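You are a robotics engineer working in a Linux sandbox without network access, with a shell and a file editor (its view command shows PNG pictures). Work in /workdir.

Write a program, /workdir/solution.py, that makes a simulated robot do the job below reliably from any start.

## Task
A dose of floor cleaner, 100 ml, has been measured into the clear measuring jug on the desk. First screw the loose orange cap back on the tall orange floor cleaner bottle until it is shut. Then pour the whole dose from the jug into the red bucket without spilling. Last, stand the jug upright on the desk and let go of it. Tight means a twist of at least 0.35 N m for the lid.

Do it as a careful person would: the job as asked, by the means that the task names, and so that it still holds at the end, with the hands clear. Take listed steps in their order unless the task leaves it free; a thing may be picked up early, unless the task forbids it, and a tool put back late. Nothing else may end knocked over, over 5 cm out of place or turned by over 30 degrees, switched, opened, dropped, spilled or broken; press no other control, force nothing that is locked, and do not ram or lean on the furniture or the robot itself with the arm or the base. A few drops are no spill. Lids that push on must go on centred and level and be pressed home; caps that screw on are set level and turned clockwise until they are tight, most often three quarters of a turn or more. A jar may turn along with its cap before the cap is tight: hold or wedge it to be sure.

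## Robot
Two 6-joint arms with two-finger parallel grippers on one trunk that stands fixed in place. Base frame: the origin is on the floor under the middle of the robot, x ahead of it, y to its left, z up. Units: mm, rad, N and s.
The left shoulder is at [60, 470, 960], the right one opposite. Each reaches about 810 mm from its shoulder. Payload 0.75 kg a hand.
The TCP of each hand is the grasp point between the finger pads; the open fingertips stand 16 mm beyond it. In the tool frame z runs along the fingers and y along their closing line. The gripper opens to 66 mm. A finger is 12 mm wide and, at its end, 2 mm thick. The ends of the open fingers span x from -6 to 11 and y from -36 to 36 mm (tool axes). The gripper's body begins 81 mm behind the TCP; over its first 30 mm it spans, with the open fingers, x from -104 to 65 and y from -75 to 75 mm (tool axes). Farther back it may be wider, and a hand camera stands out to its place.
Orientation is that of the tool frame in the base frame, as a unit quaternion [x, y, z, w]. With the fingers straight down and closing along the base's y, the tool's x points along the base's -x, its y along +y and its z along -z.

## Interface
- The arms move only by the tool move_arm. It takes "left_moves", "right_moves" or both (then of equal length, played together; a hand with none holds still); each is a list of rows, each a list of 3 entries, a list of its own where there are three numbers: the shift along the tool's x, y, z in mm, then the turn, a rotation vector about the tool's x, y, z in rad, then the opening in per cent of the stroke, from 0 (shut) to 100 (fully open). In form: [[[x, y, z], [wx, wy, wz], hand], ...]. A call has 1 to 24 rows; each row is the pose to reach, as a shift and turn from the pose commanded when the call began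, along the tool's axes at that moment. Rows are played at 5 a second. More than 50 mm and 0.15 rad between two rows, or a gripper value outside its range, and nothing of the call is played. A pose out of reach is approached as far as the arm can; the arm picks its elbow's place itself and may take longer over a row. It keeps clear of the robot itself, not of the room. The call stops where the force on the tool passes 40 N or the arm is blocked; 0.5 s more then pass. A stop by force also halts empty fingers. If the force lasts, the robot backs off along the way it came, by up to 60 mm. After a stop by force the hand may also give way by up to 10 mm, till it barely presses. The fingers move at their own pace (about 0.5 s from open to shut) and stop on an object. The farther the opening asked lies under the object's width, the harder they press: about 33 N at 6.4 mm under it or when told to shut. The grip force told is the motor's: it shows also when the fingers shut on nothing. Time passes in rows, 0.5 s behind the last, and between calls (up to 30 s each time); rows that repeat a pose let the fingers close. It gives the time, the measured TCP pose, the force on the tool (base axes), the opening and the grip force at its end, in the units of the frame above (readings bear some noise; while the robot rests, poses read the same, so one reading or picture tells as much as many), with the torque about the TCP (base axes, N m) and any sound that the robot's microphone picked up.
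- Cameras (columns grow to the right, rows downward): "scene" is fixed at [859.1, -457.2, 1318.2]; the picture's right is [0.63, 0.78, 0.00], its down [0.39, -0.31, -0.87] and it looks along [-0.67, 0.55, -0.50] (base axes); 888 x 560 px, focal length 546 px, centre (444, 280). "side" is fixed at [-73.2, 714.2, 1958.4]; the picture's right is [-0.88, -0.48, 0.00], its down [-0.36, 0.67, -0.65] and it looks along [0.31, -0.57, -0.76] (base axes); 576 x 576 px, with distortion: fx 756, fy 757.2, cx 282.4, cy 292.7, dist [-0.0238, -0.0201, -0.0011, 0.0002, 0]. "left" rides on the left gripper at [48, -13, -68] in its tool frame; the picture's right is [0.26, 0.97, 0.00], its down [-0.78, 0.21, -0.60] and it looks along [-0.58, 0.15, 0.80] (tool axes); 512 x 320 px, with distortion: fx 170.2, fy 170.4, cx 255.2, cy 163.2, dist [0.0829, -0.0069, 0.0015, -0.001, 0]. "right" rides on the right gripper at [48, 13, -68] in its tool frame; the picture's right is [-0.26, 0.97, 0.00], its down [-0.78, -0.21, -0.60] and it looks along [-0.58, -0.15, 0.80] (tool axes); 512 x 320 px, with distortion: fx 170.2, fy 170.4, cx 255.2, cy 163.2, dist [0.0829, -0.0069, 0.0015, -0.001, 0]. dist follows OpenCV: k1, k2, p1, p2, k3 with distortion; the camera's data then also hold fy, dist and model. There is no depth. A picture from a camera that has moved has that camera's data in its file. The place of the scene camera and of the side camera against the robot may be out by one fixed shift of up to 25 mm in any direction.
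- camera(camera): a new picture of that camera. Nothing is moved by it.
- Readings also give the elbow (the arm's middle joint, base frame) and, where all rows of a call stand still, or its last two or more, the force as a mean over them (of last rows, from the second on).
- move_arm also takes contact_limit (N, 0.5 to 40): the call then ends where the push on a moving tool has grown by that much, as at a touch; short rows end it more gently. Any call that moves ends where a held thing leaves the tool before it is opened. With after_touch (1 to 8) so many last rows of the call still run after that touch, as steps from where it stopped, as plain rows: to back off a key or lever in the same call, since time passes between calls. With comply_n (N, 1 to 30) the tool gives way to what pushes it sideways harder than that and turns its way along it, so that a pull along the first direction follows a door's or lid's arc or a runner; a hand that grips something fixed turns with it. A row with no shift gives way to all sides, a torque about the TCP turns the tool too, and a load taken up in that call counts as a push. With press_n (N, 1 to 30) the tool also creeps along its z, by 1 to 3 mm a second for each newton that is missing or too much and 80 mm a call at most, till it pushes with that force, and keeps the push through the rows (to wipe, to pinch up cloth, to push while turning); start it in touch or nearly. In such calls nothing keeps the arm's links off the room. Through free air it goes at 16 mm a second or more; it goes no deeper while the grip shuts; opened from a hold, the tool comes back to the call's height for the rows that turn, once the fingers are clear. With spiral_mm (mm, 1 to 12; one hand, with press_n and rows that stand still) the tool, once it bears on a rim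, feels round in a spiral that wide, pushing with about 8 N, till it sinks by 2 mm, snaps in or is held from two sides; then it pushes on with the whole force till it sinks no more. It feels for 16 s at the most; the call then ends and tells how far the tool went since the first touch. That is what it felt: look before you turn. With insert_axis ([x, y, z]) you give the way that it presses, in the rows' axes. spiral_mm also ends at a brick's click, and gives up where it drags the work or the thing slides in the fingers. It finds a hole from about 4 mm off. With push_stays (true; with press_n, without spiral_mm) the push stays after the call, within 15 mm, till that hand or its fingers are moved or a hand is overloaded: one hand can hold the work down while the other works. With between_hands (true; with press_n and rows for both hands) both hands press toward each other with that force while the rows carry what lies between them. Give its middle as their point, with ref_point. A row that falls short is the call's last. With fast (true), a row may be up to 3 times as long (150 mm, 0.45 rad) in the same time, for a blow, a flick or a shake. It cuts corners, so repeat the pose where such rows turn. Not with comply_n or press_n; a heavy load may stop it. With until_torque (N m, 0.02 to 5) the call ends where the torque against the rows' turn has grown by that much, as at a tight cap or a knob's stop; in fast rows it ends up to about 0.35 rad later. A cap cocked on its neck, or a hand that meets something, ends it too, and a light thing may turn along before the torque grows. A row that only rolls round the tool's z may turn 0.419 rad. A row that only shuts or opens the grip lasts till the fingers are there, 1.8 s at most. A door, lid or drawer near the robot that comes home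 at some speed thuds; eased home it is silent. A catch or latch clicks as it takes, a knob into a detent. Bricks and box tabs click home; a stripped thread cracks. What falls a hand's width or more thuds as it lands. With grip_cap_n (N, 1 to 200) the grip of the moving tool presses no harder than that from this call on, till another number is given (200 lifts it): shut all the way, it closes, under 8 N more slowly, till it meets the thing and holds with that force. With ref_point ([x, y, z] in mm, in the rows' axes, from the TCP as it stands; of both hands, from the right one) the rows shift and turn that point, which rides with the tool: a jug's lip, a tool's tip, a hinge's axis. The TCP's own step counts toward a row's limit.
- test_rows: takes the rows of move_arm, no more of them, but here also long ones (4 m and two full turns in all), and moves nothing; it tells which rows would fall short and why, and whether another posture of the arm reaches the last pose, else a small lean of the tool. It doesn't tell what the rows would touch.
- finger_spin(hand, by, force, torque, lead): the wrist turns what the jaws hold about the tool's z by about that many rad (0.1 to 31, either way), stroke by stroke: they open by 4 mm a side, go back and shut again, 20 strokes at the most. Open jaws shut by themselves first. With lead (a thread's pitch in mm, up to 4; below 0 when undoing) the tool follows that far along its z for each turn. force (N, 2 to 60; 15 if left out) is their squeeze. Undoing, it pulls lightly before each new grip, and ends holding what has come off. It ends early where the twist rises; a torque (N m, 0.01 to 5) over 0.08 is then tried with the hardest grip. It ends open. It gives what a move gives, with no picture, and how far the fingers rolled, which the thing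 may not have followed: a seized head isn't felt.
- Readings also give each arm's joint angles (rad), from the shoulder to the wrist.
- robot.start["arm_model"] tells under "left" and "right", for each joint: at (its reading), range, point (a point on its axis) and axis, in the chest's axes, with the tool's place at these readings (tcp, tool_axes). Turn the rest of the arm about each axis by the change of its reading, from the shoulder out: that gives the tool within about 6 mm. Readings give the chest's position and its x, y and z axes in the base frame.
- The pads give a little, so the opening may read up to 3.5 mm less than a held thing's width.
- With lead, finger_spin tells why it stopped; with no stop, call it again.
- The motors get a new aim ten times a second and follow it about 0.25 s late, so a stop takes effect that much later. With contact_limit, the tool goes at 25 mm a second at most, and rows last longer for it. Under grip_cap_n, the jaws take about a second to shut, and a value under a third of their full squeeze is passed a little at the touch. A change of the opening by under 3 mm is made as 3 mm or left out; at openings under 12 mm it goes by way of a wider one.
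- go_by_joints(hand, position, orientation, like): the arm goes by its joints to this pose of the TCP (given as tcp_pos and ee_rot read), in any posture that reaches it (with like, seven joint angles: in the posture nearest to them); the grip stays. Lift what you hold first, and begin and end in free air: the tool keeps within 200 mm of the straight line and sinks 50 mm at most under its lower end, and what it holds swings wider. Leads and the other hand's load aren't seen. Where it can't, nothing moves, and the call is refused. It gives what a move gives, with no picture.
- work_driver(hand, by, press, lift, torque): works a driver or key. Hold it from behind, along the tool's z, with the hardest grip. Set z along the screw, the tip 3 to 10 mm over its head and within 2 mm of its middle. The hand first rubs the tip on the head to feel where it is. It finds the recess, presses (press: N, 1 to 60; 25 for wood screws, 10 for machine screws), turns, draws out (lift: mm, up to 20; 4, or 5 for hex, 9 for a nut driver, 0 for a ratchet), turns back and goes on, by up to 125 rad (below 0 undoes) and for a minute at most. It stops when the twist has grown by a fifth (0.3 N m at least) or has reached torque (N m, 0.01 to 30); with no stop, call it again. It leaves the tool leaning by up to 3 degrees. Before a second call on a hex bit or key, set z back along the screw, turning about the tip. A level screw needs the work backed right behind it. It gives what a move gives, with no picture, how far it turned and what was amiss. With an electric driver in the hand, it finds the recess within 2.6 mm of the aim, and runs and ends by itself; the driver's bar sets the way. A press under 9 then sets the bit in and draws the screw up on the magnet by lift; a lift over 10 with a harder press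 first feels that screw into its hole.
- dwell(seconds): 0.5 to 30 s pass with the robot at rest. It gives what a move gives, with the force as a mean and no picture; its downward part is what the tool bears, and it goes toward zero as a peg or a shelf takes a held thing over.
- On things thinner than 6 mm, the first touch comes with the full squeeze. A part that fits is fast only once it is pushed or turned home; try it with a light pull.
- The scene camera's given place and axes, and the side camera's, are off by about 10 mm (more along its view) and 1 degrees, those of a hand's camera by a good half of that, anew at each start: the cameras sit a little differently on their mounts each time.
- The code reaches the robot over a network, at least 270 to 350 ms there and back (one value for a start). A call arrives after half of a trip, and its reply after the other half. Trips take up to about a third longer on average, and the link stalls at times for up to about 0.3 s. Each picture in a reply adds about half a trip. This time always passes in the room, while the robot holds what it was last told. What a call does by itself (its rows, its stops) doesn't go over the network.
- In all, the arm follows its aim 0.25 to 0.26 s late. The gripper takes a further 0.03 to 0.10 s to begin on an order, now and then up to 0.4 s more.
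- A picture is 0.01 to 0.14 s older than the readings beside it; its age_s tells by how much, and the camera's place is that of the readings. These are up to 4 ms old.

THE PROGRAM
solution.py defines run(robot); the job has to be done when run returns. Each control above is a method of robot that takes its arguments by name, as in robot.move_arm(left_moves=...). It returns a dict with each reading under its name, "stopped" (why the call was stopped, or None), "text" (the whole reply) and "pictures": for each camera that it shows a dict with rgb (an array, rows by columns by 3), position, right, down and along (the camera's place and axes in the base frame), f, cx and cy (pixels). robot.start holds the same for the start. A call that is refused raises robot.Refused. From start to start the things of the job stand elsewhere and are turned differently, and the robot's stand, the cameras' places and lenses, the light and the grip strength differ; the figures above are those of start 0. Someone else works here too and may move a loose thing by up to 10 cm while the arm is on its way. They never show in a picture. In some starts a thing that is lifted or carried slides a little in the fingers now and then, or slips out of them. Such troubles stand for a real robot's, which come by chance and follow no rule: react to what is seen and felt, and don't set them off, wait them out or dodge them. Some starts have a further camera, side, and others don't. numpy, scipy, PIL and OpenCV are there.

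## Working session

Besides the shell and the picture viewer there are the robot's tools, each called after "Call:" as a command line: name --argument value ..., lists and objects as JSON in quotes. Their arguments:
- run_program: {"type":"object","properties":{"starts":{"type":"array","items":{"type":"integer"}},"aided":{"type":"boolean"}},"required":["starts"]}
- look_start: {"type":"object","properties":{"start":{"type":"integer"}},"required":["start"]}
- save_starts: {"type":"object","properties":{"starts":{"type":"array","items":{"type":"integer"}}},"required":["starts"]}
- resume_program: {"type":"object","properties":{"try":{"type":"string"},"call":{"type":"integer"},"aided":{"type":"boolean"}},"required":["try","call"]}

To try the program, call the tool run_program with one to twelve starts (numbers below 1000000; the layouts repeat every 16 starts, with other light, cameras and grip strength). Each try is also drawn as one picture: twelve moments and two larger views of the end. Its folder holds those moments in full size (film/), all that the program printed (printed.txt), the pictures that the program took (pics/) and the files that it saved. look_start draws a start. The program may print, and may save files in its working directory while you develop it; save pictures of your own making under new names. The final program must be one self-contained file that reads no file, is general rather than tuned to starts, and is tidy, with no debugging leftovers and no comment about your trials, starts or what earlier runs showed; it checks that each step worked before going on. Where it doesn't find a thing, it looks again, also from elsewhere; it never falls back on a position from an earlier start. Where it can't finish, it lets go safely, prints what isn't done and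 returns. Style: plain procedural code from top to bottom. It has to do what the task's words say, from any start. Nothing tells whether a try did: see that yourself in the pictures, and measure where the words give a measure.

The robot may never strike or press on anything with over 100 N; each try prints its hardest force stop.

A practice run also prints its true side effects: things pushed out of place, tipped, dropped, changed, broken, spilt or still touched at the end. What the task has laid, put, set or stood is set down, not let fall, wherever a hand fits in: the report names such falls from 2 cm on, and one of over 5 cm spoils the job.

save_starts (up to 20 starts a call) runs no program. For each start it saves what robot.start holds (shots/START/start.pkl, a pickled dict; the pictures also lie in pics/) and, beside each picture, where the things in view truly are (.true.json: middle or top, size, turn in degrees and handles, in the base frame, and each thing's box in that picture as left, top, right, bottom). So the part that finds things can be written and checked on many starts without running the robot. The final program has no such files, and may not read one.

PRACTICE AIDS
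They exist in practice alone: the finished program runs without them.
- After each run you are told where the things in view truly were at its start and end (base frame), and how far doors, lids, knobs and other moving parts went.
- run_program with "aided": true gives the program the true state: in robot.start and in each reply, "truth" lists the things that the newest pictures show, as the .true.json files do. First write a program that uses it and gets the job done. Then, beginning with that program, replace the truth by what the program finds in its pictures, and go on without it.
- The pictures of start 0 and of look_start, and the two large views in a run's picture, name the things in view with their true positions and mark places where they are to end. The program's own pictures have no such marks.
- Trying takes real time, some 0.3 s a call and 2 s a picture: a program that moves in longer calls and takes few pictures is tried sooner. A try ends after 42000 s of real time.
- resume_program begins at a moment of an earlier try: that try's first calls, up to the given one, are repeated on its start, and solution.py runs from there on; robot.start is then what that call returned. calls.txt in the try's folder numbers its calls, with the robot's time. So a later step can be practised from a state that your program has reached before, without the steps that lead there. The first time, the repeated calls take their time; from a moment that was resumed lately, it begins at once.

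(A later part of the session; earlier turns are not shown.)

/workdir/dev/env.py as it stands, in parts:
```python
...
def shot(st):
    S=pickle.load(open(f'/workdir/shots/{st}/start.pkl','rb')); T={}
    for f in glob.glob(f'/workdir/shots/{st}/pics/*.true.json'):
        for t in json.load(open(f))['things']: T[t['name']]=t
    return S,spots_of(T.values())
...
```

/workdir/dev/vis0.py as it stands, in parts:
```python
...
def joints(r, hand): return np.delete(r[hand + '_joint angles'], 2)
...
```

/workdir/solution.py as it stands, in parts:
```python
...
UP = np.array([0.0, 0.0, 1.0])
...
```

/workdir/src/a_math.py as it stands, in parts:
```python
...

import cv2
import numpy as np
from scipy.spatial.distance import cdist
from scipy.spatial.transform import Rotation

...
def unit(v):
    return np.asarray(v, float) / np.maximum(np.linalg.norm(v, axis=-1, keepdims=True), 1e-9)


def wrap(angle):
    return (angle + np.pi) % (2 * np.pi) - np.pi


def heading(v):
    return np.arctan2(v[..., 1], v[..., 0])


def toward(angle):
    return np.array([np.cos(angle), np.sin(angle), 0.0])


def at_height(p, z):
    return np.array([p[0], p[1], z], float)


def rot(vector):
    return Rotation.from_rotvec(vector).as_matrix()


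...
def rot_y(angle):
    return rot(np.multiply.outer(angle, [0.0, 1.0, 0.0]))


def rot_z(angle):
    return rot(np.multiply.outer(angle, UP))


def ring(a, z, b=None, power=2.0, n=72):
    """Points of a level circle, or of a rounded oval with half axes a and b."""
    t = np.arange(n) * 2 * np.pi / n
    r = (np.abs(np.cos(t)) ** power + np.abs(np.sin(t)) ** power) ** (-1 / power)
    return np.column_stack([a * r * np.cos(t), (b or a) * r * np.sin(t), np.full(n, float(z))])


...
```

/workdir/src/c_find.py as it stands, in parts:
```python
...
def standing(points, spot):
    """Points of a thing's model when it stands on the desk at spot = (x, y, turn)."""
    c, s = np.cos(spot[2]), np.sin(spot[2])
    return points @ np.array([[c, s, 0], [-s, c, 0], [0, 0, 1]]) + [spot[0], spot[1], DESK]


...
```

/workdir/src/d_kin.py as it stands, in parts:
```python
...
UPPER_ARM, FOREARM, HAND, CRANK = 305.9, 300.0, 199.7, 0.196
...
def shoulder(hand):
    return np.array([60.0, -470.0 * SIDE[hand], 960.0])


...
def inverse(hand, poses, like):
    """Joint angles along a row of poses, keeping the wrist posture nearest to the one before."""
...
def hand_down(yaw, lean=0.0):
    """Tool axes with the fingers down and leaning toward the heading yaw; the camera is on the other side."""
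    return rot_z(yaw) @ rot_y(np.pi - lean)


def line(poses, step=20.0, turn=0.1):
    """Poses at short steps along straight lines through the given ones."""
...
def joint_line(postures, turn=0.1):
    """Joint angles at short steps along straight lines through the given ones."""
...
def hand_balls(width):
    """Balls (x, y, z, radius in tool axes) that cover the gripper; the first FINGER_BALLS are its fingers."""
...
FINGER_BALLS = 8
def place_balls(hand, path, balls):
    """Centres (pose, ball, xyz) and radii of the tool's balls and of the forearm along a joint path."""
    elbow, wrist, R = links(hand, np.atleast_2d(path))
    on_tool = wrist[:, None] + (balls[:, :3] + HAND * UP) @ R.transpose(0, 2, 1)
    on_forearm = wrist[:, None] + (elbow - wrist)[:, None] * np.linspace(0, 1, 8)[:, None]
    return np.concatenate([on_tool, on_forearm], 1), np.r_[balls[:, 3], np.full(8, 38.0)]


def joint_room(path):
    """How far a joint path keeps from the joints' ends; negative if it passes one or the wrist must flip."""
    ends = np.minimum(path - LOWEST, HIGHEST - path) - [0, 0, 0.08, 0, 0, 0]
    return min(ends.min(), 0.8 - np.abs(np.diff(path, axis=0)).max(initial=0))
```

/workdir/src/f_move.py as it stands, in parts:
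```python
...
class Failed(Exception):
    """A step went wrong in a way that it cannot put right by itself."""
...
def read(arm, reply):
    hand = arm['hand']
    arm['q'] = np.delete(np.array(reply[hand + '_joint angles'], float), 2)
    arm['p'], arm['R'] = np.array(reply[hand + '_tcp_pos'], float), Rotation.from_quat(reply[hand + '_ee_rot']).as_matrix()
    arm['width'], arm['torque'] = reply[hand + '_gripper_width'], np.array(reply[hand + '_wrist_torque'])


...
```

View /workdir/dev/v.png

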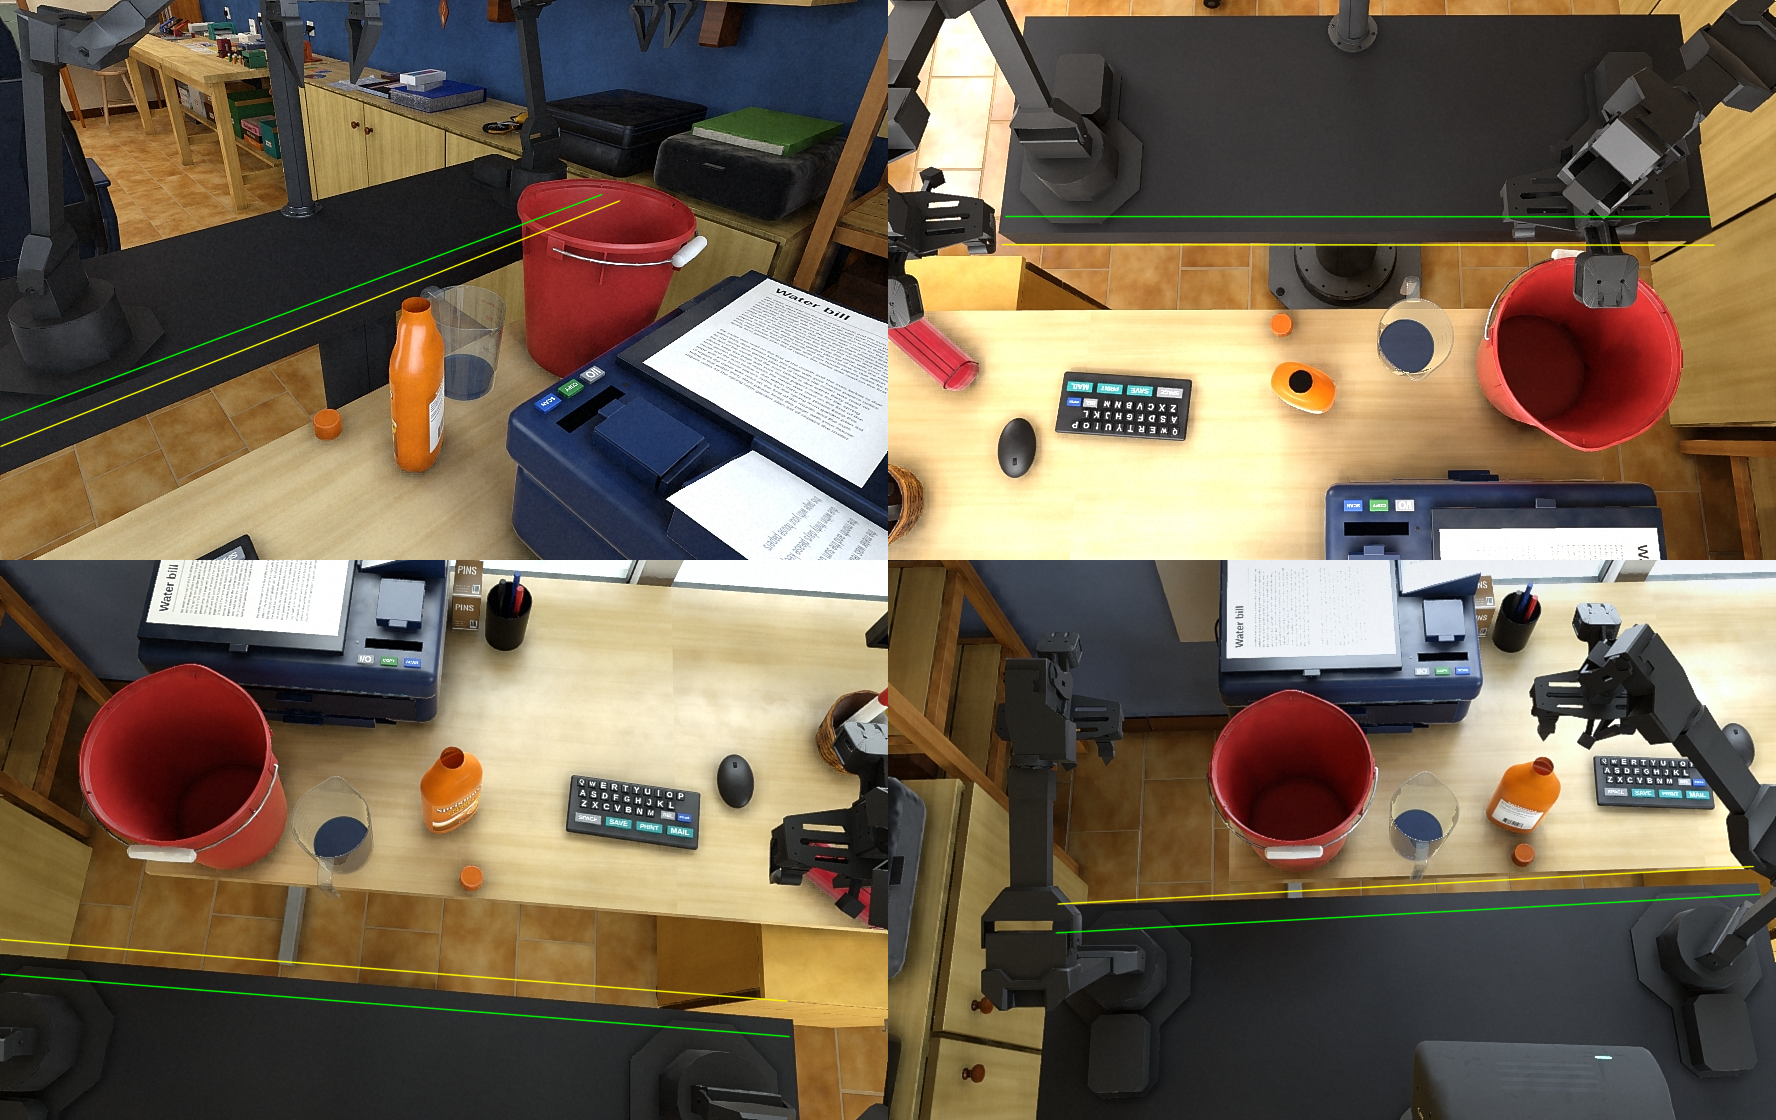

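```bash
cd /workdir
cat > src/e_plan.py <<'E'
# ---------------------------------------------------------------- planning

PLATFORM_FRONT, PLATFORM_TOP, BACKGROUND_TOP = 180.0, 833.0, 960.0
POSTS = dict(bucket=[(0, (0, 205, 225, BUCKET_HEIGHT), (99, 118, 142, 138))],
             bottle=[(0, (165, 212, 255), (31, 21, 20)), (-19, (165, 200), (31, 12)), (19, (165, 200), (31, 12))],
             jug=[(0, (0, JUG_HEIGHT), (49, 61)), (58, (0, JUG_HEIGHT), (0, 14)), (-70, (135,), (12,)), (-90, (133,), (12,))],
             cap=[(0, (CAP_HEIGHT,), (20,))])
OPEN = 66.0
CAP_GRIP, NECK_GRIP, SHOULDER_GRIP = 19.0, 236.0, 203.0
LIP = np.array([72.0, 0.0, JUG_HEIGHT])
JUG_BALLS = np.array([[*p, 12.0] for r, z in ((37, 12), (43, 72), (49, 133)) for p in ring(r, z, n=10)]
                     + [[60, 0, 135, 12], [-90, 0, 45, 14]])


def corner_gap(beside, above):
    return np.where((beside > 0) & (above > 0), np.hypot(beside, above), np.maximum(beside, above))


def gaps(points, things):
    """The distance of the points from each obstacle. Whatever stands behind the things counts as a wall."""
    x, z = points[..., 0], points[..., 2] - DESK
    back = max(spot[0] + (150 if name == 'bucket' else 110) for name, spot in things.items())
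    found = dict(desk=z, platform=corner_gap(x - PLATFORM_FRONT, z + DESK - PLATFORM_TOP),
                 background=corner_gap(back - x, z + DESK - BACKGROUND_TOP))
    for name, spot in things.items():
        for along, heights, radii in POSTS[name]:
            beside = np.linalg.norm(points[..., :2] - spot[:2] - along * toward(spot[2])[:2], axis=-1)
            gap = corner_gap(beside - np.interp(z, heights, radii), z - heights[-1])
            found[name] = np.minimum(gap, found.get(name, np.inf))
    return found


def clearance(hand, path, balls, things, other=None, fingers_at=(), skip=()):
    """The least gap along a joint path, to the things and to the balls of the other arm.

    The fingers may touch what is named in fingers_at. Joints near their ends count as a small gap."""
    centres, radii = place_balls(hand, path, balls)
    least = 400 * joint_room(np.atleast_2d(path))
    for name, gap in gaps(centres, things).items():
        if name not in skip:
            least = min(least, (gap - radii)[:, FINGER_BALLS * (name in fingers_at):].min())
    if other is not None:
        apart = cdist(centres.reshape(-1, 3), other[0].reshape(-1, 3)).reshape(-1, len(radii), len(other[0]), len(other[1]))
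        least = min(least, (apart.min((0, 2)) - radii[:, None] - other[1]).min())
    return least


def find_route(hand, start, goal, balls, things, other):
    """A joint path from start to goal, with the shoulder raised on the way as far as needed, and its clearance."""
    enough = min(35, *(clearance(hand, q, balls, things, other) - 2 for q in (start, goal)))
    best = -np.inf, None
    for first, last in ((0, 0), (0, 0.25), (0.25, 0), (0.25, 0.25), (0, 0.5), (0.5, 0), (0.5, 0.5), (0.8, 0.8)):
        path = joint_line([start, start - [0, first, 0, 0, 0, 0], goal - [0, last, 0, 0, 0, 0], goal])
        best = max(best, (clearance(hand, path, balls, things, other), path), key=lambda route: route[0])
        if best[0] >= enough:
            break
    return best


def straight(hand, poses, wrist=1.0):
    """The joint path along straight lines through the poses, with the wrist bent to the given side."""
    return inverse(hand, line(poses, 30, 0.15), np.array([0, 0, 0, 0, 1.5 * wrist, 0]))


def best_of(options, what, least=4.0):
    """The plan with the best score among (clearance, cost, plan), where a clearance counts up to 30 mm."""
    options = [(min(gap, 30) - cost, plan) for gap, cost, plan in options if gap >= least]
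    if not options:
        raise Failed(f'there is no room to {what}')
    return max(options, key=lambda option: option[0])[1]


def plan_pinch(things, name, height, shifts=((0, 0, 0),)):
    """Tool axes for the right hand to take a thing from above at this height, and to carry it along the shifts."""
    p, options = at_height(things[name], DESK + height), []
    outward = heading(p - shoulder('right'))
    for lean in (0.0, 0.15, 0.3, 0.45):
        for yaw in outward + np.arange(-6, 6) * np.pi / 6:
            R = hand_down(yaw, lean)
            path = straight('right', [(p - 90 * R[:, 2], R)] + [(p + shift, R) for shift in shifts])
            gap = clearance('right', path, hand_balls(OPEN), things, fingers_at=(name, 'desk'))
            options.append((gap, 60 * lean + abs(yaw - outward), R))
    return best_of(options, f'grip the {name}')


def twist_path(spot, middle):
    """The right arm's joint path for a stroke on the cap, clockwise, with its last joint passing through middle."""
    p = at_height(spot, DESK + CAP_SEAT + CAP_GRIP)
    q = straight('right', [(p, hand_down(0))])[0]
    return np.array([np.r_[q[:5], middle + roll] for roll in np.linspace(-1.3, 1.3, 9)])


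def hold_pose(spot, azimuth, dip, roll):
    return at_height(spot, DESK + SHOULDER_GRIP), hand_down(azimuth, np.pi / 2 - dip) @ rot_z(roll)


def plan_hold(things):
    """How the left hand holds the bottle while the right one turns the cap: the hold, and the stroke's middle."""
    spot, options = things['bottle'], []
    over = at_height(spot, DESK + NECK_TOP + CAP_GRIP + 25)
    reach = 400 * joint_room(straight('right', [(over, hand_down(heading(over - shoulder('right'))))]))
    strokes = {middle: twist_path(spot, middle) for middle in (-1.57, -0.8, 0.0, 0.8, 1.57)}
    for azimuth in np.radians(np.arange(-100, 41, 10)):
        askew = abs(wrap(2 * (azimuth - spot[2]))) / 2
        for dip, roll, wrist in product((0.0, 0.14, 0.28), (0.0, np.pi), (1, -1)):
            p, R = hold_pose(spot, azimuth, dip, roll)
            path = straight('left', [(p - 70 * R[:, 2], R), (p, R)], wrist)
            gap = min(reach + 20, clearance('left', path, hand_balls(OPEN), things, fingers_at=('bottle',)))
            for middle, stroke in strokes.items() if gap > 0 and reach > 0 else ():
                between = clearance('right', stroke, hand_balls(48)[FINGER_BALLS:], things,
                                    place_balls('left', path[-1], hand_balls(48)), skip=('bottle',))
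                plan = dict(azimuth=azimuth, dip=dip, roll=roll, start=path[0], middle=middle)
                options.append((min(gap, between), 10 * dip + 8 * askew ** 2 + abs(middle), plan))
    return options


def jug_grip(lean, tip):
    """The pose of the hand on the top of the jug's handle, in the jug's own frame."""
    return np.array([-77.0, 0.0, 120.0]), hand_down(0.0, lean) @ rot([tip, 0, 0])


def with_jug(grip):
    """Balls that cover the hand and the jug in it."""
    return np.vstack([hand_balls(20), np.column_stack([(JUG_BALLS[:, :3] - grip[0]) @ grip[1], JUG_BALLS[:, 3]])])


def pour_poses(bucket, grip, azimuth, tilts):
    """Hand poses that tip the jug toward the azimuth, with its lip low over the near half of the bucket."""
    poses = []
    for tilt in tilts:
        R = rot_z(azimuth) @ rot_y(tilt)
        above = 30 + max(0.0, JUG_HEIGHT * np.cos(tilt) - 25 * np.sin(tilt))
        lip = at_height(bucket, DESK + BUCKET_HEIGHT + above) - 30 * toward(azimuth)
        poses.append((lip + R @ (grip[0] - LIP), R @ grip[1]))
    return poses
E
sed -i 's/^import cv2$/from itertools import product\n\nimport cv2/; s/^from scipy.spatial.transform import Rotation/from scipy.spatial.distance import cdist\nfrom scipy.spatial.transform import Rotation/' src/a_math.py
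python3 - <<'E'
import re
s=open('/workdir/dev/env.py').read()
s+='''
CAPS={0:(320,-230),1:(320,-180),2:(370,-130),3:(320,-180),4:(370,-130),5:(320,-180),6:(270,-230),7:(320,-130),8:(320,-130),9:(270,-230),10:(320,-180),11:(320,-180),12:(370,-180),13:(270,-230),14:(320,-130),15:(320,-180)}
def layout(st):
    T=shot(st)[1]; T['cap']=np.r_[CAPS[st],0.]; return T
'''
open('/workdir/dev/env.py','w').write(s)
E
cat > /tmp/t.py <<'E'
exec(open('/workdir/dev/env.py').read())
for st in range(16):
    T=layout(st); t=time.time()
    R=plan_pinch(T,'cap',CAP_GRIP); o='%2d cap yaw %4.0f lean %2.0f '%(st,np.degrees(heading(-R[:,0])),np.degrees(np.arccos(-R[2,2])))
    d=np.linalg.norm((at_height(T['bottle'],960)-shoulder('right')))
    for sh in (0,15,30,45):
        T2=dict(T,bottle=T['bottle']+sh*unit(shoulder('right')-at_height(T['bottle'],960)))
        op=plan_hold(T2)
        if op:
            g,c,p=max(op,key=lambda o:min(o[0],30)-o[1]); ask=abs(wrap(2*(p['azimuth']-T['bottle'][2])))/2
            print(o,'d %.0f shift %d gap %.0f az %.0f ask %.0f dip %.2f roll %.1f mid %.1f'%(d,sh,g,np.degrees(p['azimuth']),np.degrees(ask),p['dip'],p['roll'],p['middle']),p['start'],'%.1fs'%(time.time()-t))
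            if g>15: break
E
python3 /tmp/t.py
```

```text
 0 cap yaw  -17 lean  0  d 489 shift 0 gap 16 az -20 ask 31 dip 0.00 roll 3.1 mid 0.0 [ 1.36  0.94  1.17 -1.88  1.1  -0.95] 0.2s
 1 cap yaw   18 lean  0  d 491 shift 0 gap 13 az -20 ask 2 dip 0.00 roll 0.0 mid 0.0 [ 1.48  0.73  1.62 -1.89  1.26  2.4 ] 0.3s
 1 cap yaw   18 lean  0  d 491 shift 15 gap 13 az -20 ask 2 dip 0.00 roll 0.0 mid 0.0 [ 1.5   0.76  1.56 -1.87  1.26  2.36] 0.6s
 1 cap yaw   18 lean  0  d 491 shift 30 gap 13 az -20 ask 2 dip 0.00 roll 0.0 mid 0.0 [ 1.52  0.79  1.5  -1.84  1.27  2.33] 0.9s
 1 cap yaw   18 lean  0  d 491 shift 45 gap 13 az -20 ask 2 dip 0.00 roll 0.0 mid 0.0 [ 1.54  0.82  1.43 -1.82  1.28  2.29] 1.2s
 2 cap yaw  -12 lean  0  d 585 shift 45 gap 25 az 0 ask 0 dip 0.00 roll 3.1 mid 0.0 [ 1.38  1.04  0.97  1.49 -1.4   2.02] 0.7s
 3 cap yaw  168 lean  0  d 511 shift 0 gap 22 az -30 ask 13 dip 0.00 roll 3.1 mid 0.0 [ 1.28  0.77  1.54 -2.19  1.   -0.65] 0.3s
 4 cap yaw   78 lean  0  d 574 shift 30 gap 22 az -40 ask 12 dip 0.00 roll 3.1 mid 0.0 [ 1.11  0.71  1.67  0.55 -0.88  2.77] 0.5s
 5 cap yaw -102 lean  0  d 506 shift 0 gap 24 az -30 ask 4 dip 0.00 roll 3.1 mid 0.0 [ 1.29  0.76  1.55 -2.18  1.01 -0.65] 0.3s
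 6 cap yaw   19 lean  0  d 491 shift 0 gap -13 az -50 ask 3 dip 0.28 roll 0.0 mid 1.6 [ 1.12  0.57  1.61  0.66 -0.4  -0.55] 0.2s
 6 cap yaw   19 lean  0  d 491 shift 15 gap -13 az -50 ask 3 dip 0.28 roll 0.0 mid 1.6 [ 1.16  0.58  1.59  0.74 -0.41 -0.61] 0.3s
 6 cap yaw   19 lean  0  d 491 shift 30 gap -13 az -50 ask 3 dip 0.28 roll 0.0 mid 1.6 [ 1.19  0.6   1.57  0.81 -0.42 -0.68] 0.4s
 6 cap yaw   19 lean  0  d 491 shift 45 gap -13 az -50 ask 3 dip 0.28 roll 0.0 mid 1.6 [ 1.22  0.61  1.54  0.89 -0.43 -0.74] 0.6s
 7 cap yaw  173 lean  0  d 547 shift 15 gap 23 az -20 ask 9 dip 0.00 roll 3.1 mid 0.0 [ 1.32  0.79  1.5   1.15 -1.13  2.38] 0.4s
 8 cap yaw  -37 lean  0  d 540 shift 0 gap 23 az 0 ask 69 dip 0.00 roll 0.0 mid 0.0 [ 1.38  1.06  0.92 -1.65  1.39  1.99] 0.4sTraceback (most recent call last):
  File "/tmp/t.py", line 4, in <module>
    R=plan_pinch(T,'cap',CAP_GRIP); o='%2d cap yaw %4.0f lean %2.0f '%(st,np.degrees(heading(-R[:,0])),np.degrees(np.arccos(-R[2,2])))
  File "/workdir/src/e_plan.py", line 83, in plan_pinch
    return best_of(options, f'grip the {name}')
  File "/workdir/src/e_plan.py", line 69, in best_of
    raise Failed(f'there is no room to {what}')
Failed: there is no room to grip the cap
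```

```bash
cd /workdir && python3 - <<'E'
s=open('src/e_plan.py').read()
a=s.index('def best_of'); b=s.index('def jug_grip')
s=s[:a]+'''def best_of(options):
    """Among (clearance, cost, plan), the one with the most room for its cost. A clearance counts up to 30 mm."""
    return max(options, key=lambda option: min(option[0], 30) - option[1] - 100 * (option[0] < 5), default=(-np.inf, 0, None))


def plan_pinch(things, name, height, leans=(0.0,), shifts=((0, 0, 0),)):
    """How the right hand takes a thing from above at this height and carries it along the shifts."""
    p, options = at_height(things[name], DESK + height), []
    outward = heading(p - shoulder('right'))
    for lean, turn in product(leans, np.arange(-11, 12) * np.pi / 12):
        R = hand_down(outward + turn, lean)
        path = straight('right', [(p - 70 * R[:, 2], R)] + [(p + shift, R) for shift in shifts])
        gap = clearance('right', path, hand_balls(OPEN), things, fingers_at=(name, 'desk'))
        options.append((gap, 30 * lean + abs(turn), R))
    return best_of(options)


def twist_path(spot, middle):
    """The right arm's joint path for a clockwise stroke on the cap, with its last joint passing through middle."""
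    q = straight('right', [(at_height(spot, DESK + CAP_SEAT + CAP_GRIP), hand_down(0))])[0]
    return np.array([np.r_[q[:5], middle + roll] for roll in np.linspace(-STROKE / 2, STROKE / 2, 9)])


def hold_pose(spot, hold):
    return at_height(spot, DESK + SHOULDER_GRIP), hand_down(hold['azimuth'], np.pi / 2 - hold['dip']) @ rot_z(hold['roll'])


def plan_hold(things):
    """How the left hand holds the bottle by its shoulder while the right hand turns the cap."""
    spot, options = things['bottle'], []
    over = at_height(spot, DESK + NECK_TOP + CAP_GRIP + 18)
    if joint_room(straight('right', [(over, hand_down(heading(over - shoulder('right'))))])) < 0.03:
        return best_of([])
    strokes = {middle: twist_path(spot, middle) for middle in (-1.57, -0.8, 0.0, 0.8, 1.57)}
    for azimuth, dip, roll, wrist in product(np.radians(np.arange(-100, 41, 10)), (0.0, 0.14), (0.0, np.pi), (1, -1)):
        hold = dict(azimuth=azimuth, dip=dip, roll=roll)
        p, R = hold_pose(spot, hold)
        path = straight('left', [(p - 70 * R[:, 2], R), (p, R)], wrist)
        gap = clearance('left', path, hand_balls(OPEN), things, fingers_at=('bottle',))
        askew = abs(wrap(2 * (azimuth - spot[2]))) / 2
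        for middle in strokes if gap > 0 else ():
            between = clearance('right', strokes[middle], hand_balls(48)[FINGER_BALLS:], things,
                                place_balls('left', path[-1], hand_balls(48)), skip=('bottle',))
            cost = 10 * dip + 8 * askew ** 2 + abs(middle)
            options.append((min(gap, between), cost, dict(hold, start=path[0], middle=middle)))
    return best_of(options)


def plan_bottle_shift(things):
    """The shortest shift of the bottle that leaves room to pick up the cap and to screw it on with both hands."""
    options = []
    for length in (0, 22, 44, 66, 88):
        for angle in np.arange(12 if length else 1) * np.pi / 6:
            shift = length * toward(angle)
            moved = dict(things, bottle=things['bottle'] + shift)
            body = np.vstack([standing(BOTTLE_RINGS[k][::4], moved['bottle']) for k in (1, 3)])
            around = gaps(body, things)
            if length and (min(around[name].min() for name in ('cap', 'jug', 'bucket', 'background')) < 12
                           or moved['bottle'][0] < min(things['bottle'][0], things['cap'][0] + 30)):
                continue
            gap, cost, _ = plan_hold(moved)
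            options.append((min(gap, plan_pinch(moved, 'cap', CAP_GRIP)[0]), cost / 2 + length / 5, shift))
        gap, _, shift = best_of(options)
        if gap > 11:
            return shift
    if gap < 5:
        raise Failed('there is no room for both hands at the bottle')
    return shift


'''+s[b:]
s=s.replace("OPEN = 66.0\n","OPEN, STROKE = 66.0, 2.6\n")
open('src/e_plan.py','w').write(s)
E
cat > /tmp/t.py <<'E'
exec(open('/workdir/dev/env.py').read())
for st in range(16):
    T=layout(st); t=time.time()
    sh=plan_bottle_shift(T); T2=dict(T,bottle=T['bottle']+sh)
    gc,_,R=plan_pinch(T2,'cap',CAP_GRIP); o='%2d cap gap %2.0f yaw %4.0f '%(st,gc,np.degrees(heading(-R[:,0])))
    g,c,p=plan_hold(T2); ask=abs(wrap(2*(p['azimuth']-T['bottle'][2])))/2
    print(o,sh[:2].round(),'gap %.0f az %.0f ask %.0f dip %.2f roll %.1f mid %.1f'%(g,np.degrees(p['azimuth']),np.degrees(ask),p['dip'],p['roll'],p['middle']),p['start'],'%.1fs'%(time.time()-t))
    if sh.any():
        g,c,R=plan_pinch(T,'bottle',NECK_GRIP,(0,.15,.3,.45,.6),[0*UP,12*UP,sh+12*UP,sh]); print('     neck',g,np.degrees(heading(-R[:,0])),np.arccos(-R[2,2]))
E
python3 /tmp/t.py
```

```text
 0 cap gap 35 yaw  -17  [0. 0.] gap 16 az -20 ask 31 dip 0.00 roll 3.1 mid 0.0 [ 1.36  0.94  1.17 -1.88  1.1  -0.95] 0.3s
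 1 cap gap 10 yaw   18  [0. 0.] gap 13 az -20 ask 2 dip 0.00 roll 0.0 mid 0.0 [ 1.48  0.73  1.62 -1.89  1.26  2.4 ] 3.2sTraceback (most recent call last):
  File "/tmp/t.py", line 4, in <module>
    sh=plan_bottle_shift(T); T2=dict(T,bottle=T['bottle']+sh)
  File "/workdir/src/e_plan.py", line 131, in plan_bottle_shift
    raise Failed('there is no room for both hands at the bottle')
Failed: there is no room for both hands at the bottle
```

```bash
cd /workdir && python3 - <<'E'
s=open('src/e_plan.py').read()
s=s.replace("def plan_pinch(things, name, height, leans=(0.0,), shifts=((0, 0, 0),)):","def plan_pinch(things, name, height, shifts=((0, 0, 0),)):")
s=s.replace("product(leans, np.arange(-11, 12) * np.pi / 12)","product((0.0, 0.2, -0.2, 0.4, -0.4), np.arange(-11, 12) * np.pi / 12)").replace("30 * lean + abs(turn)","40 * abs(lean) + abs(turn)")
open('src/e_plan.py','w').write(s)
E
cat > /tmp/t.py <<'E'
exec(open('/workdir/dev/env.py').read())
for st in range(16):
  try:
    T=layout(st); t=time.time()
    sh=plan_bottle_shift(T); T2=dict(T,bottle=T['bottle']+sh)
    gc,_,R=plan_pinch(T2,'cap',CAP_GRIP); o='%2d cap gap %2.0f yaw %4.0f lean %.1f'%(st,gc,np.degrees(heading(-R[:,0])),-R[2,0])
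    g,c,p=plan_hold(T2); ask=abs(wrap(2*(p['azimuth']-T['bottle'][2])))/2
    print(o,sh[:2].round(),'gap %.0f az %.0f ask %.0f dip %.2f roll %.1f mid %.1f'%(g,np.degrees(p['azimuth']),np.degrees(ask),p['dip'],p['roll'],p['middle']),p['start'],'%.1fs'%(time.time()-t))
    if sh.any():
        g,c,R=plan_pinch(T,'bottle',NECK_GRIP,[0*UP,12*UP,sh+12*UP,sh]); print('     neck',g,np.degrees(heading(-R[:,0])),-R[2,0])
  except Failed as e: print(st,e)
E
python3 /tmp/t.py
```

```text
 0 cap gap 35 yaw  -17 lean 0.0 [0. 0.] gap 16 az -20 ask 31 dip 0.00 roll 3.1 mid 0.0 [ 1.36  0.94  1.17 -1.88  1.1  -0.95] 0.4s
 1 cap gap 24 yaw  -72 lean -0.2 [0. 0.] gap 13 az -20 ask 2 dip 0.00 roll 0.0 mid 0.0 [ 1.48  0.73  1.62 -1.89  1.26  2.4 ] 0.5s
 2 cap gap 12 yaw -162 lean -0.4 [ -0. -66.] gap 21 az -20 ask 20 dip 0.00 roll 3.1 mid 0.0 [ 1.27  0.88  1.3  -1.98  1.05 -0.85] 2.7s
     neck 30.241318309925695 61.177619216278636 0.19866933079506152
 3 cap gap 30 yaw  168 lean 0.0 [0. 0.] gap 22 az -30 ask 13 dip 0.00 roll 3.1 mid 0.0 [ 1.28  0.77  1.54 -2.19  1.   -0.65] 0.5s
 4 cap gap 25 yaw  138 lean -0.2 [ -0. -44.] gap 22 az -40 ask 12 dip 0.00 roll 3.1 mid 0.0 [ 1.09  0.78  1.5   0.57 -0.8   2.73] 2.7s
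     neck 30.24131830992568 71.96496458876248 0.19866933079506152
 5 cap gap 29 yaw   93 lean 0.2 [0. 0.] gap 24 az -30 ask 4 dip 0.00 roll 3.1 mid 0.0 [ 1.29  0.76  1.55 -2.18  1.01 -0.65] 0.5s
6 there is no room for both hands at the bottle
 7 cap gap 29 yaw  173 lean 0.0 [0. 0.] gap 21 az -10 ask 19 dip 0.00 roll 3.1 mid 0.0 [ 1.34  0.88  1.3  -1.81  1.24 -0.92] 0.5s
 8 cap gap 30 yaw   68 lean 0.2 [0. 0.] gap 23 az 0 ask 69 dip 0.00 roll 0.0 mid 0.0 [ 1.38  1.06  0.92 -1.65  1.39  1.99] 0.5s
 9 cap gap 22 yaw  -41 lean 0.0 [38. 22.] gap 14 az -30 ask 82 dip 0.00 roll 0.0 mid 0.0 [ 1.39  0.96  1.13 -1.97  0.98  2.21] 3.6s
     neck 30.016827143933334 40.77918105471353 1.2246467991473532e-16
10 cap gap 29 yaw   78 lean 0.0 [0. 0.] gap 25 az -20 ask 81 dip 0.00 roll 3.1 mid 0.0 [ 1.31  0.89  1.28 -1.95  1.08 -0.87] 0.5s
11 cap gap 34 yaw  -42 lean 0.0 [-11. -19.] gap 14 az -20 ask 63 dip 0.00 roll 0.0 mid 0.0 [ 1.32  0.97  1.11 -1.89  1.06  2.16] 2.6s
     neck 28.571530382848515 55.43532347398004 1.2246467991473532e-16
12 cap gap 27 yaw  133 lean 0.0 [-44.   0.] gap 24 az -40 ask 77 dip 0.00 roll 0.0 mid 0.0 [ 1.11  0.88  1.3   0.65 -0.72 -0.52] 2.5s
     neck 30.241318309925667 17.48666927035133 0.19866933079506152
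13 cap gap 19 yaw  -26 lean 0.0 [ 0. 22.] gap 16 az -30 ask 69 dip 0.00 roll 0.0 mid 0.0 [ 1.39  0.89  1.28  1.12 -1.01 -0.84] 2.7s
     neck 28.463031486270417 84.9435913721495 1.2246467991473532e-16
14 cap gap 23 yaw   83 lean 0.0 [-11. -19.] gap 23 az -30 ask 11 dip 0.00 roll 3.1 mid 0.0 [ 1.24  0.7   1.69 -2.26  1.03 -0.55] 1.9s
     neck 29.844218998883207 46.23119889564203 0.1986693307950615
15 cap gap 25 yaw  138 lean -0.2 [22.  0.] gap 27 az -30 ask 86 dip 0.00 roll 3.1 mid 0.0 [ 1.29  0.86  1.34  1.02 -0.95  2.38] 3.0s
     neck 28.882515505948305 -3.165599857838824 1.2246467991473532e-16
```

```bash
cd /workdir && cat > /tmp/t.py <<'E'
exec(open('/workdir/dev/env.py').read())
T=layout(6); print(T)
for dx,dy in [(0,0),(22,0),(44,0),(66,0),(30,30),(40,20),(44,-22),(66,-22),(22,-44),(0,-44),(-30,-60),(66,-44)]:
    T2=dict(T,bottle=T['bottle']+[dx,dy,0]); out=[]
    for az,dip,roll,wr in product(np.radians(np.arange(-100,41,10)),(0,.07,.14,.2),(0,np.pi),(1,-1)):
        p,R=hold_pose(T2['bottle'],dict(azimuth=az,dip=dip,roll=roll)); path=straight('left',[(p-70*R[:,2],R),(p,R)],wr)
        c,r=place_balls('left',path,hand_balls(66)); G={n:(g-r)[:,8*(n=='bottle'):].min() for n,g in gaps(c,T2).items()}; G['joint']=400*joint_room(path)
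        G['hands']=clearance('right',twist_path(T2['bottle'],0),hand_balls(48)[8:],T2,place_balls('left',path[-1],hand_balls(48)),skip=('bottle',))
        out.append((min(G.values()),round(np.degrees(az)),dip,round(roll),{k:round(v) for k,v in G.items() if v<25}))
    print(dx,dy,round(np.linalg.norm(T2['bottle'][:2]-[60,-470])),max(out,key=lambda o:o[0])[1:])
E
python3 /tmp/t.py
```

```text
{'bottle': array([ 424.  , -141.  ,   -0.82]), 'jug': array([ 316.7, -101. ,    0. ]), 'bucket': array([372.  , 221.  ,   3.14]), 'cap': array([ 270., -230.,    0.])}
0 0 491 (-50, 0.14, 0, {'bottle': 19, 'jug': 0, 'bucket': 6, 'hands': 4})
22 0 507 (-40, 0.14, 0, {'bottle': 19, 'jug': 0, 'bucket': 14, 'hands': 5})
44 0 524 (-40, 0.14, 0, {'bottle': 19, 'jug': 1, 'bucket': 2, 'hands': 5})
66 0 541 (-30, 0.14, 0, {'bottle': 19, 'jug': 3, 'bucket': 3, 'hands': 4})
30 30 533 (-40, 0.14, 0, {'bottle': 19, 'jug': 5, 'bucket': 1, 'hands': 5})
40 20 534 (-40, 0.14, 0, {'bottle': 19, 'jug': 5, 'bucket': 0, 'hands': 5})
44 -22 511 (-30, 0.14, 0, {'bottle': 19, 'jug': 3, 'bucket': 15, 'hands': 4})
66 -22 528 (-30, 0.14, 0, {'bottle': 19, 'jug': 4, 'bucket': -1, 'joint': 19, 'hands': 5})
22 -44 480 (-50, 0.14, 0, {'bottle': 19, 'jug': 2, 'bucket': 3, 'hands': 4})
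0 -44 462 (-50, 0.14, 0, {'bottle': 19, 'jug': 0, 'bucket': 17, 'hands': 4})
-30 -60 429 (-50, 0.14, 0, {'bottle': 19, 'jug': 0, 'hands': 4})
66 -44 516 (-40, 0.2, 0, {'bottle': 23, 'jug': 14, 'bucket': -15, 'joint': 7, 'hands': -5})
```

```bash
cd /workdir && python3 - <<'E'
s=open('src/e_plan.py').read()
a=s.index('def jug_grip')
s=s[:a]+'''def jug_grips():
    """Ways to hold the jug: by the top of its handle, or else by its wall. Each is the hand's pose in the jug's frame,
    with the heading there of the side to pour over, which is opposite the hand."""
    grips = [dict(p=np.array([-77.0, 0, 120]), R=hand_down(0.0, lean), pours=0.0, lip=72.0, width=18.0, cost=20 * abs(lean - 0.3))
             for lean in (0.3, 0.15, 0.45)]
    for pours, side in product(np.radians([40, -40, 65, -65, 90, -90, 115, -115, 140, -140]), (1, -1)):
        grips.append(dict(p=at_height(-58 * toward(pours), 128), R=rot_z(pours) @ rot_y(-0.085) @ hand_down(side * np.pi / 2),
                          pours=pours, lip=60.0, width=2.0, cost=16 + 2 * abs(pours)))
    return grips


def with_jug(grip):
    """Balls that cover the hand and the jug in it."""
    return np.vstack([hand_balls(grip['width']), np.column_stack([(JUG_BALLS[:, :3] - grip['p']) @ grip['R'], JUG_BALLS[:, 3]])])


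def jug_poses(grip, stations):
    """Hand poses that take the jug through stations (x, y, z of its foot, heading of its pouring side, tilt)."""
    stations = np.array(stations, float)
    way = np.vstack([stations[:1]] + [np.linspace(a, b, int(np.linalg.norm((b - a) * [1, 1, 1, 250, 300]) / 30) + 2)[1:]
                                      for a, b in zip(stations, stations[1:])])
    R = rot_z(way[:, 3]) @ rot_y(way[:, 4]) @ rot_z(-grip['pours'])
    return list(zip(way[:, :3] + R @ grip['p'], R @ grip['R']))


def stands_at(spot, grip, height=0.0):
    return [spot[0], spot[1], DESK + height, spot[2] + grip['pours'], 0.0]


def pour_station(bucket, grip, azimuth, tilt):
    """The jug tipped toward the azimuth, with its lip low over the near half of the bucket."""
    above = 32 + max(0.0, JUG_HEIGHT * np.cos(tilt) - 12 * np.sin(tilt))
    lip = at_height(bucket, DESK + BUCKET_HEIGHT + above) - 25 * toward(azimuth)
    return [*(lip - rot_z(azimuth) @ rot_y(tilt) @ [grip['lip'], 0, JUG_HEIGHT]), azimuth, tilt]


def take_path(grip, spot):
    (p, R), = jug_poses(grip, [stands_at(spot, grip)])
    return straight('left', [(p - 110 * R[:, 2], R), (p, R)])


def plan_pour(things, grip, start, enough=30):
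    """The stations from the jug's spot to the bucket, and those of the pour, for an arm that starts at these joints."""
    rest = {name: spot for name, spot in things.items() if name != 'jug'}
    lifted, balls, options = np.array(stands_at(things['jug'], grip, 60)), with_jug(grip), []
    for turn in np.radians(np.arange(-255, 256, 15)):
        pour = [pour_station(things['bucket'], grip, lifted[3] + turn, tilt) for tilt in POUR_TILTS]
        pour_poses = jug_poses(grip, pour)
        if min(np.linalg.norm(p - HAND * R[:, 2] - shoulder('left')) for p, R in pour_poses[::4]) < 150:
            continue
        for back, tilt, share in product((0, 50), (0.0, 0.5), (0.0, 0.5)):
            high = lifted + [-back, 0, 235, share * turn, tilt]
            carry = [lifted, lifted + [0, 0, 70, 0, 0], high, pour[0]]
            path = inverse('left', jug_poses(grip, carry) + pour_poses, start)
            if joint_room(path) > 0.03:
                cost = 2 * abs(turn) + back / 25 + 4 * tilt + share
                options.append((clearance('left', path, balls, rest), cost, (carry, pour)))
    return best_of(options)


def plan_jug(things):
    """The grip on the jug that the left hand can take and pour with."""
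    options = []
    for grip in jug_grips():
        path = take_path(grip, things['jug'])
        gap = clearance('left', path, hand_balls(JUG_OPENING), things, fingers_at=('jug',))
        options.append((gap, grip['cost'], (grip, path[-1])))
    while options:
        gap, _, (grip, start) = best = best_of(options)
        if gap > 4 and plan_pour(things, grip, start)[0] > 8:
            return grip
        options = [option for option in options if option is not best]
    raise Failed('there is no room to take the jug and pour')
'''
s=s.replace("OPEN, STROKE = 66.0, 2.6\n","OPEN, JUG_OPENING, STROKE = 66.0, 50.0, 2.6\nPOUR_TILTS = np.radians([45, 60, 75, 90, 108])\n").replace("LIP = np.array([72.0, 0.0, JUG_HEIGHT])\n","")
open('src/e_plan.py','w').write(s)
E
cat > /tmp/t.py <<'E'
exec(open('/workdir/dev/env.py').read())
for st in range(16):
  try:
    T=layout(st); del T['cap']; t=time.time()
    g=plan_jug(T); path=take_path(g,T['jug']); gap=clearance('left', path, hand_balls(JUG_OPENING), T, fingers_at=('jug',))
    gp,c,(carry,pour)=plan_pour(T,g,path[-1])
    P=inverse('left',jug_poses(g,carry+pour),path[-1])
    print(st,'spout %.0f pours %.0f R20 %.2f gap %.0f | gap %.0f az %.0f'%(np.degrees(wrap(T['jug'][2])),np.degrees(g['pours']),g['R'][2,0],gap,gp,np.degrees(wrap(pour[0][3]))),carry[2]-carry[0],'min|q4| %.2f'%np.abs(P[:,4]).min(),'step %.2f'%np.abs(np.diff(P,axis=0)).max(),'%.1fs'%(time.time()-t))
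  except Failed as e: print(st,e)
E
python3 /tmp/t.py
```

```text
0 there is no room to take the jug and pour
1 there is no room to take the jug and pour
2 there is no room to take the jug and pour
3 there is no room to take the jug and pour
4 there is no room to take the jug and pour
5 there is no room to take the jug and pour
6 there is no room to take the jug and pour
7 spout -171 pours -115 R20 -0.00 gap 25 | gap 18 az 164 [  0.    0.  235.    0.    0.5] min|q4| 0.31 step 0.50 0.2s
8 spout 0 pours 0 R20 -0.30 gap 26 | gap 22 az 105 [-50.     0.   235.     0.92   0.5 ] min|q4| 1.03 step 0.22 0.3s
9 there is no room to take the jug and pour
10 there is no room to take the jug and pour
11 there is no room to take the jug and pour
12 there is no room to take the jug and pour
13 there is no room to take the jug and pour
14 spout 0 pours 0 R20 -0.15 gap 22 | gap 12 az 75 [-50.     0.   235.     0.65   0.5 ] min|q4| 1.10 step 0.12 0.5s
15 there is no room to take the jug and pour
```

```bash
cd /workdir && cat > /tmp/t.py <<'E'
exec(open('/workdir/dev/env.py').read())
for st in (1,12):
    T=layout(st); del T['cap']; g=jug_grips()[0]; rest={n:s for n,s in T.items() if n!='jug'}
    path=take_path(g,T['jug']); print(st,'take',clearance('left', path, hand_balls(50), T, fingers_at=('jug',)),path[-1])
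    for az in range(0,360,30):
        pour=[pour_station(T['bucket'],g,np.radians(az),t) for t in POUR_TILTS]
        for wr in (1,-1):
            P=inverse('left',jug_poses(g,pour),np.array([0,0,0,0,wr*1.5,0]))
            if joint_room(P)>0: print(az,wr,'room %.2f'%joint_room(P),'gap %.0f'%clearance('left',P,with_jug(g),rest),P[0],P[-1])
    for h in (60,130,200,260,295):
        print(h,inverse('left',jug_poses(g,[stands_at(T['jug'],g,h)]),path[-1])[0])
E
python3 /tmp/t.py
```

```text
1 take 26.288554308661574 [ 1.21  0.52  1.58 -0.34  0.96  1.39]
60 1 room 0.15 gap 32 [0.68 0.43 0.51 0.55 2.05 2.02] [0.1  0.35 1.38 1.52 1.99 1.4 ]
240 1 room 0.14 gap 32 [ 0.42  0.4   0.55 -0.55  2.06 -1.97] [ 0.99  0.39  1.33 -1.52  2.03 -1.42]
60 [ 1.21  0.43  1.5  -0.31  1.12  1.33]
130 [ 1.21  0.37  1.36 -0.29  1.31  1.27]
200 [ 1.21  0.36  1.14 -0.28  1.53  1.2 ]
260 [ 1.21  0.41  0.86 -0.28  1.75  1.14]
295 [ 1.21  0.49  0.59 -0.3   1.93  1.08]
12 take 26.288554308661745 [ 1.11  0.58  1.47 -0.32  0.98  1.28]
60 [ 1.11  0.5   1.39 -0.3   1.13  1.22]
130 [ 1.11  0.44  1.25 -0.28  1.33  1.16]
200 [ 1.11  0.44  1.01 -0.27  1.55  1.1 ]
260 [ 1.11  0.52  0.67 -0.28  1.8   1.03]
295 [ 1.11  0.72  0.17 -0.31  2.09  0.93]
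```

```bash
cd /workdir && python3 - <<'E'
import numpy as np
z=np.linspace(0,143,144)[:,None,None]; x=np.linspace(-60,60,121)[None,:,None]; y=np.linspace(-60,60,121)[None,None,:]
inside=x**2+y**2<(45.5+12.5*z/143)**2
for t in (45,50,55,60,65,70,75,80):
    a=np.radians(t); print(t,[(inside&(z*np.cos(a)-x*np.sin(a)<143*np.cos(a)-L*np.sin(a))).sum()//1000 for L in (58,70)],end='; ')
s=open('src/e_plan.py').read()
a=s.index('def pour_station'); b=s.index('def take_path')
s=s[:a]+'''def pour_station(bucket, grip, azimuth, tilt):
    """The jug tipped toward the azimuth: its lip comes in low over the bucket's rim as the tilt grows."""
    short, above = (np.interp(np.degrees(tilt), [40, 55, 70, 90], row) for row in ([105, 60, 35, 25], [72, 84, 60, 32]))
    lip = at_height(bucket, DESK + BUCKET_HEIGHT + above) - short * toward(azimuth)
    return [*(lip - rot_z(azimuth) @ rot_y(tilt) @ [grip['lip'], 0, JUG_HEIGHT]), azimuth, tilt]


'''+s[b:]
s=s.replace("np.radians([45, 60, 75, 90, 108])","np.radians([40, 55, 70, 90, 106])")
a=s.index('def plan_pour'); b=s.index('def plan_jug')
s=s[:a]+'''def plan_pour(things, grip, start):
    """The stations from the jug's spot to the bucket, and those of the pour, for an arm that starts at these joints."""
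    rest = {name: spot for name, spot in things.items() if name != 'jug'}
    lifted, balls, options = np.array(stands_at(things['jug'], grip, 40)), with_jug(grip), []
    for turn in np.radians(np.arange(-200, 201, 10)):
        pour = [pour_station(things['bucket'], grip, lifted[3] + turn, tilt) for tilt in POUR_TILTS]
        pour_poses = jug_poses(grip, pour)
        if max(joint_room(inverse('left', pour_poses, wrist * start)) for wrist in (1, -1)) < 0.03:
            continue
        for back, rise, tilt, share in product((0, 50), (130, 190, 250), (0.0, 0.45), (0.0, 0.6)):
            carry = [lifted, lifted + [0, 0, 70, 0, 0], lifted + [-back, 0, rise, share * turn, tilt], pour[0]]
            path = inverse('left', jug_poses(grip, carry) + pour_poses, start)
            if joint_room(path) > 0.03:
                cost = abs(turn) + back / 25 + 4 * tilt + share + 30 * max(0, 0.25 - joint_room(path))
                options.append((clearance('left', path, balls, rest), cost, (carry, pour)))
    return best_of(options)


'''+s[b:]
open('src/e_plan.py','w').write(s)
E
cat > /tmp/t2.py <<'E'
exec(open('/workdir/dev/env.py').read())
for st in range(16):
  try:
    T=layout(st); del T['cap']; t=time.time()
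    g=plan_jug(T); path=take_path(g,T['jug']); gap=clearance('left', path, hand_balls(JUG_OPENING), T, fingers_at=('jug',))
    gp,c,(carry,pour)=plan_pour(T,g,path[-1])
    P=inverse('left',jug_poses(g,carry+pour),path[-1])
    print(st,'spout %.0f pours %.0f R20 %.2f gap %.0f | gap %.0f az %.0f'%(np.degrees(wrap(T['jug'][2])),np.degrees(g['pours']),g['R'][2,0],gap,gp,np.degrees(wrap(pour[0][3]))),carry[2]-carry[0],'room %.2f'%joint_room(P),'step %.2f'%np.abs(np.diff(P,axis=0)).max(),'%.1fs'%(time.time()-t))
  except Failed as e: print(st,e)
E
python3 /tmp/t2.py
```

```text
45 [np.int64(673), np.int64(570)]; 50 [np.int64(582), np.int64(462)]; 55 [np.int64(479), np.int64(346)]; 60 [np.int64(367), np.int64(237)]; 65 [np.int64(263), np.int64(145)]; 70 [np.int64(171), np.int64(71)]; 75 [np.int64(94), np.int64(20)]; 80 [np.int64(33), np.int64(0)]; 0 there is no room to take the jug and pour
1 spout 0 pours 0 R20 -0.43 gap 29 | gap 18 az 50 [  0.   0. 130.   0.   0.] room 0.09 step 0.12 0.2s
2 there is no room to take the jug and pour
3 spout 4 pours 0 R20 -0.43 gap 29 | gap 19 az 54 [  0.   0. 130.   0.   0.] room 0.11 step 0.13 0.2s
4 there is no room to take the jug and pour
5 there is no room to take the jug and pour
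6 there is no room to take the jug and pour
7 spout -171 pours -115 R20 -0.00 gap 5 | gap 16 az 74 [-50.   0. 130.   0.   0.] room 0.29 step 0.12 1.2s
8 spout 0 pours 0 R20 -0.43 gap 29 | gap 22 az 70 [  0.   0. 130.   0.   0.] room 0.22 step 0.13 0.3s
9 spout -7 pours 0 R20 -0.43 gap 29 | gap 27 az 43 [-50.   0. 130.   0.   0.] room 0.07 step 0.13 0.2s
10 there is no room to take the jug and pour
11 there is no room to take the jug and pour
12 there is no room to take the jug and pour
13 spout 0 pours 0 R20 -0.43 gap 29 | gap 12 az 50 [-50.     0.   130.     0.     0.45] room 0.23 step 0.13 0.2s
14 spout 0 pours 0 R20 -0.43 gap 29 | gap 11 az 70 [  0.     0.   130.     0.     0.45] room 0.26 step 0.17 0.3s
15 there is no room to take the jug and pour
```

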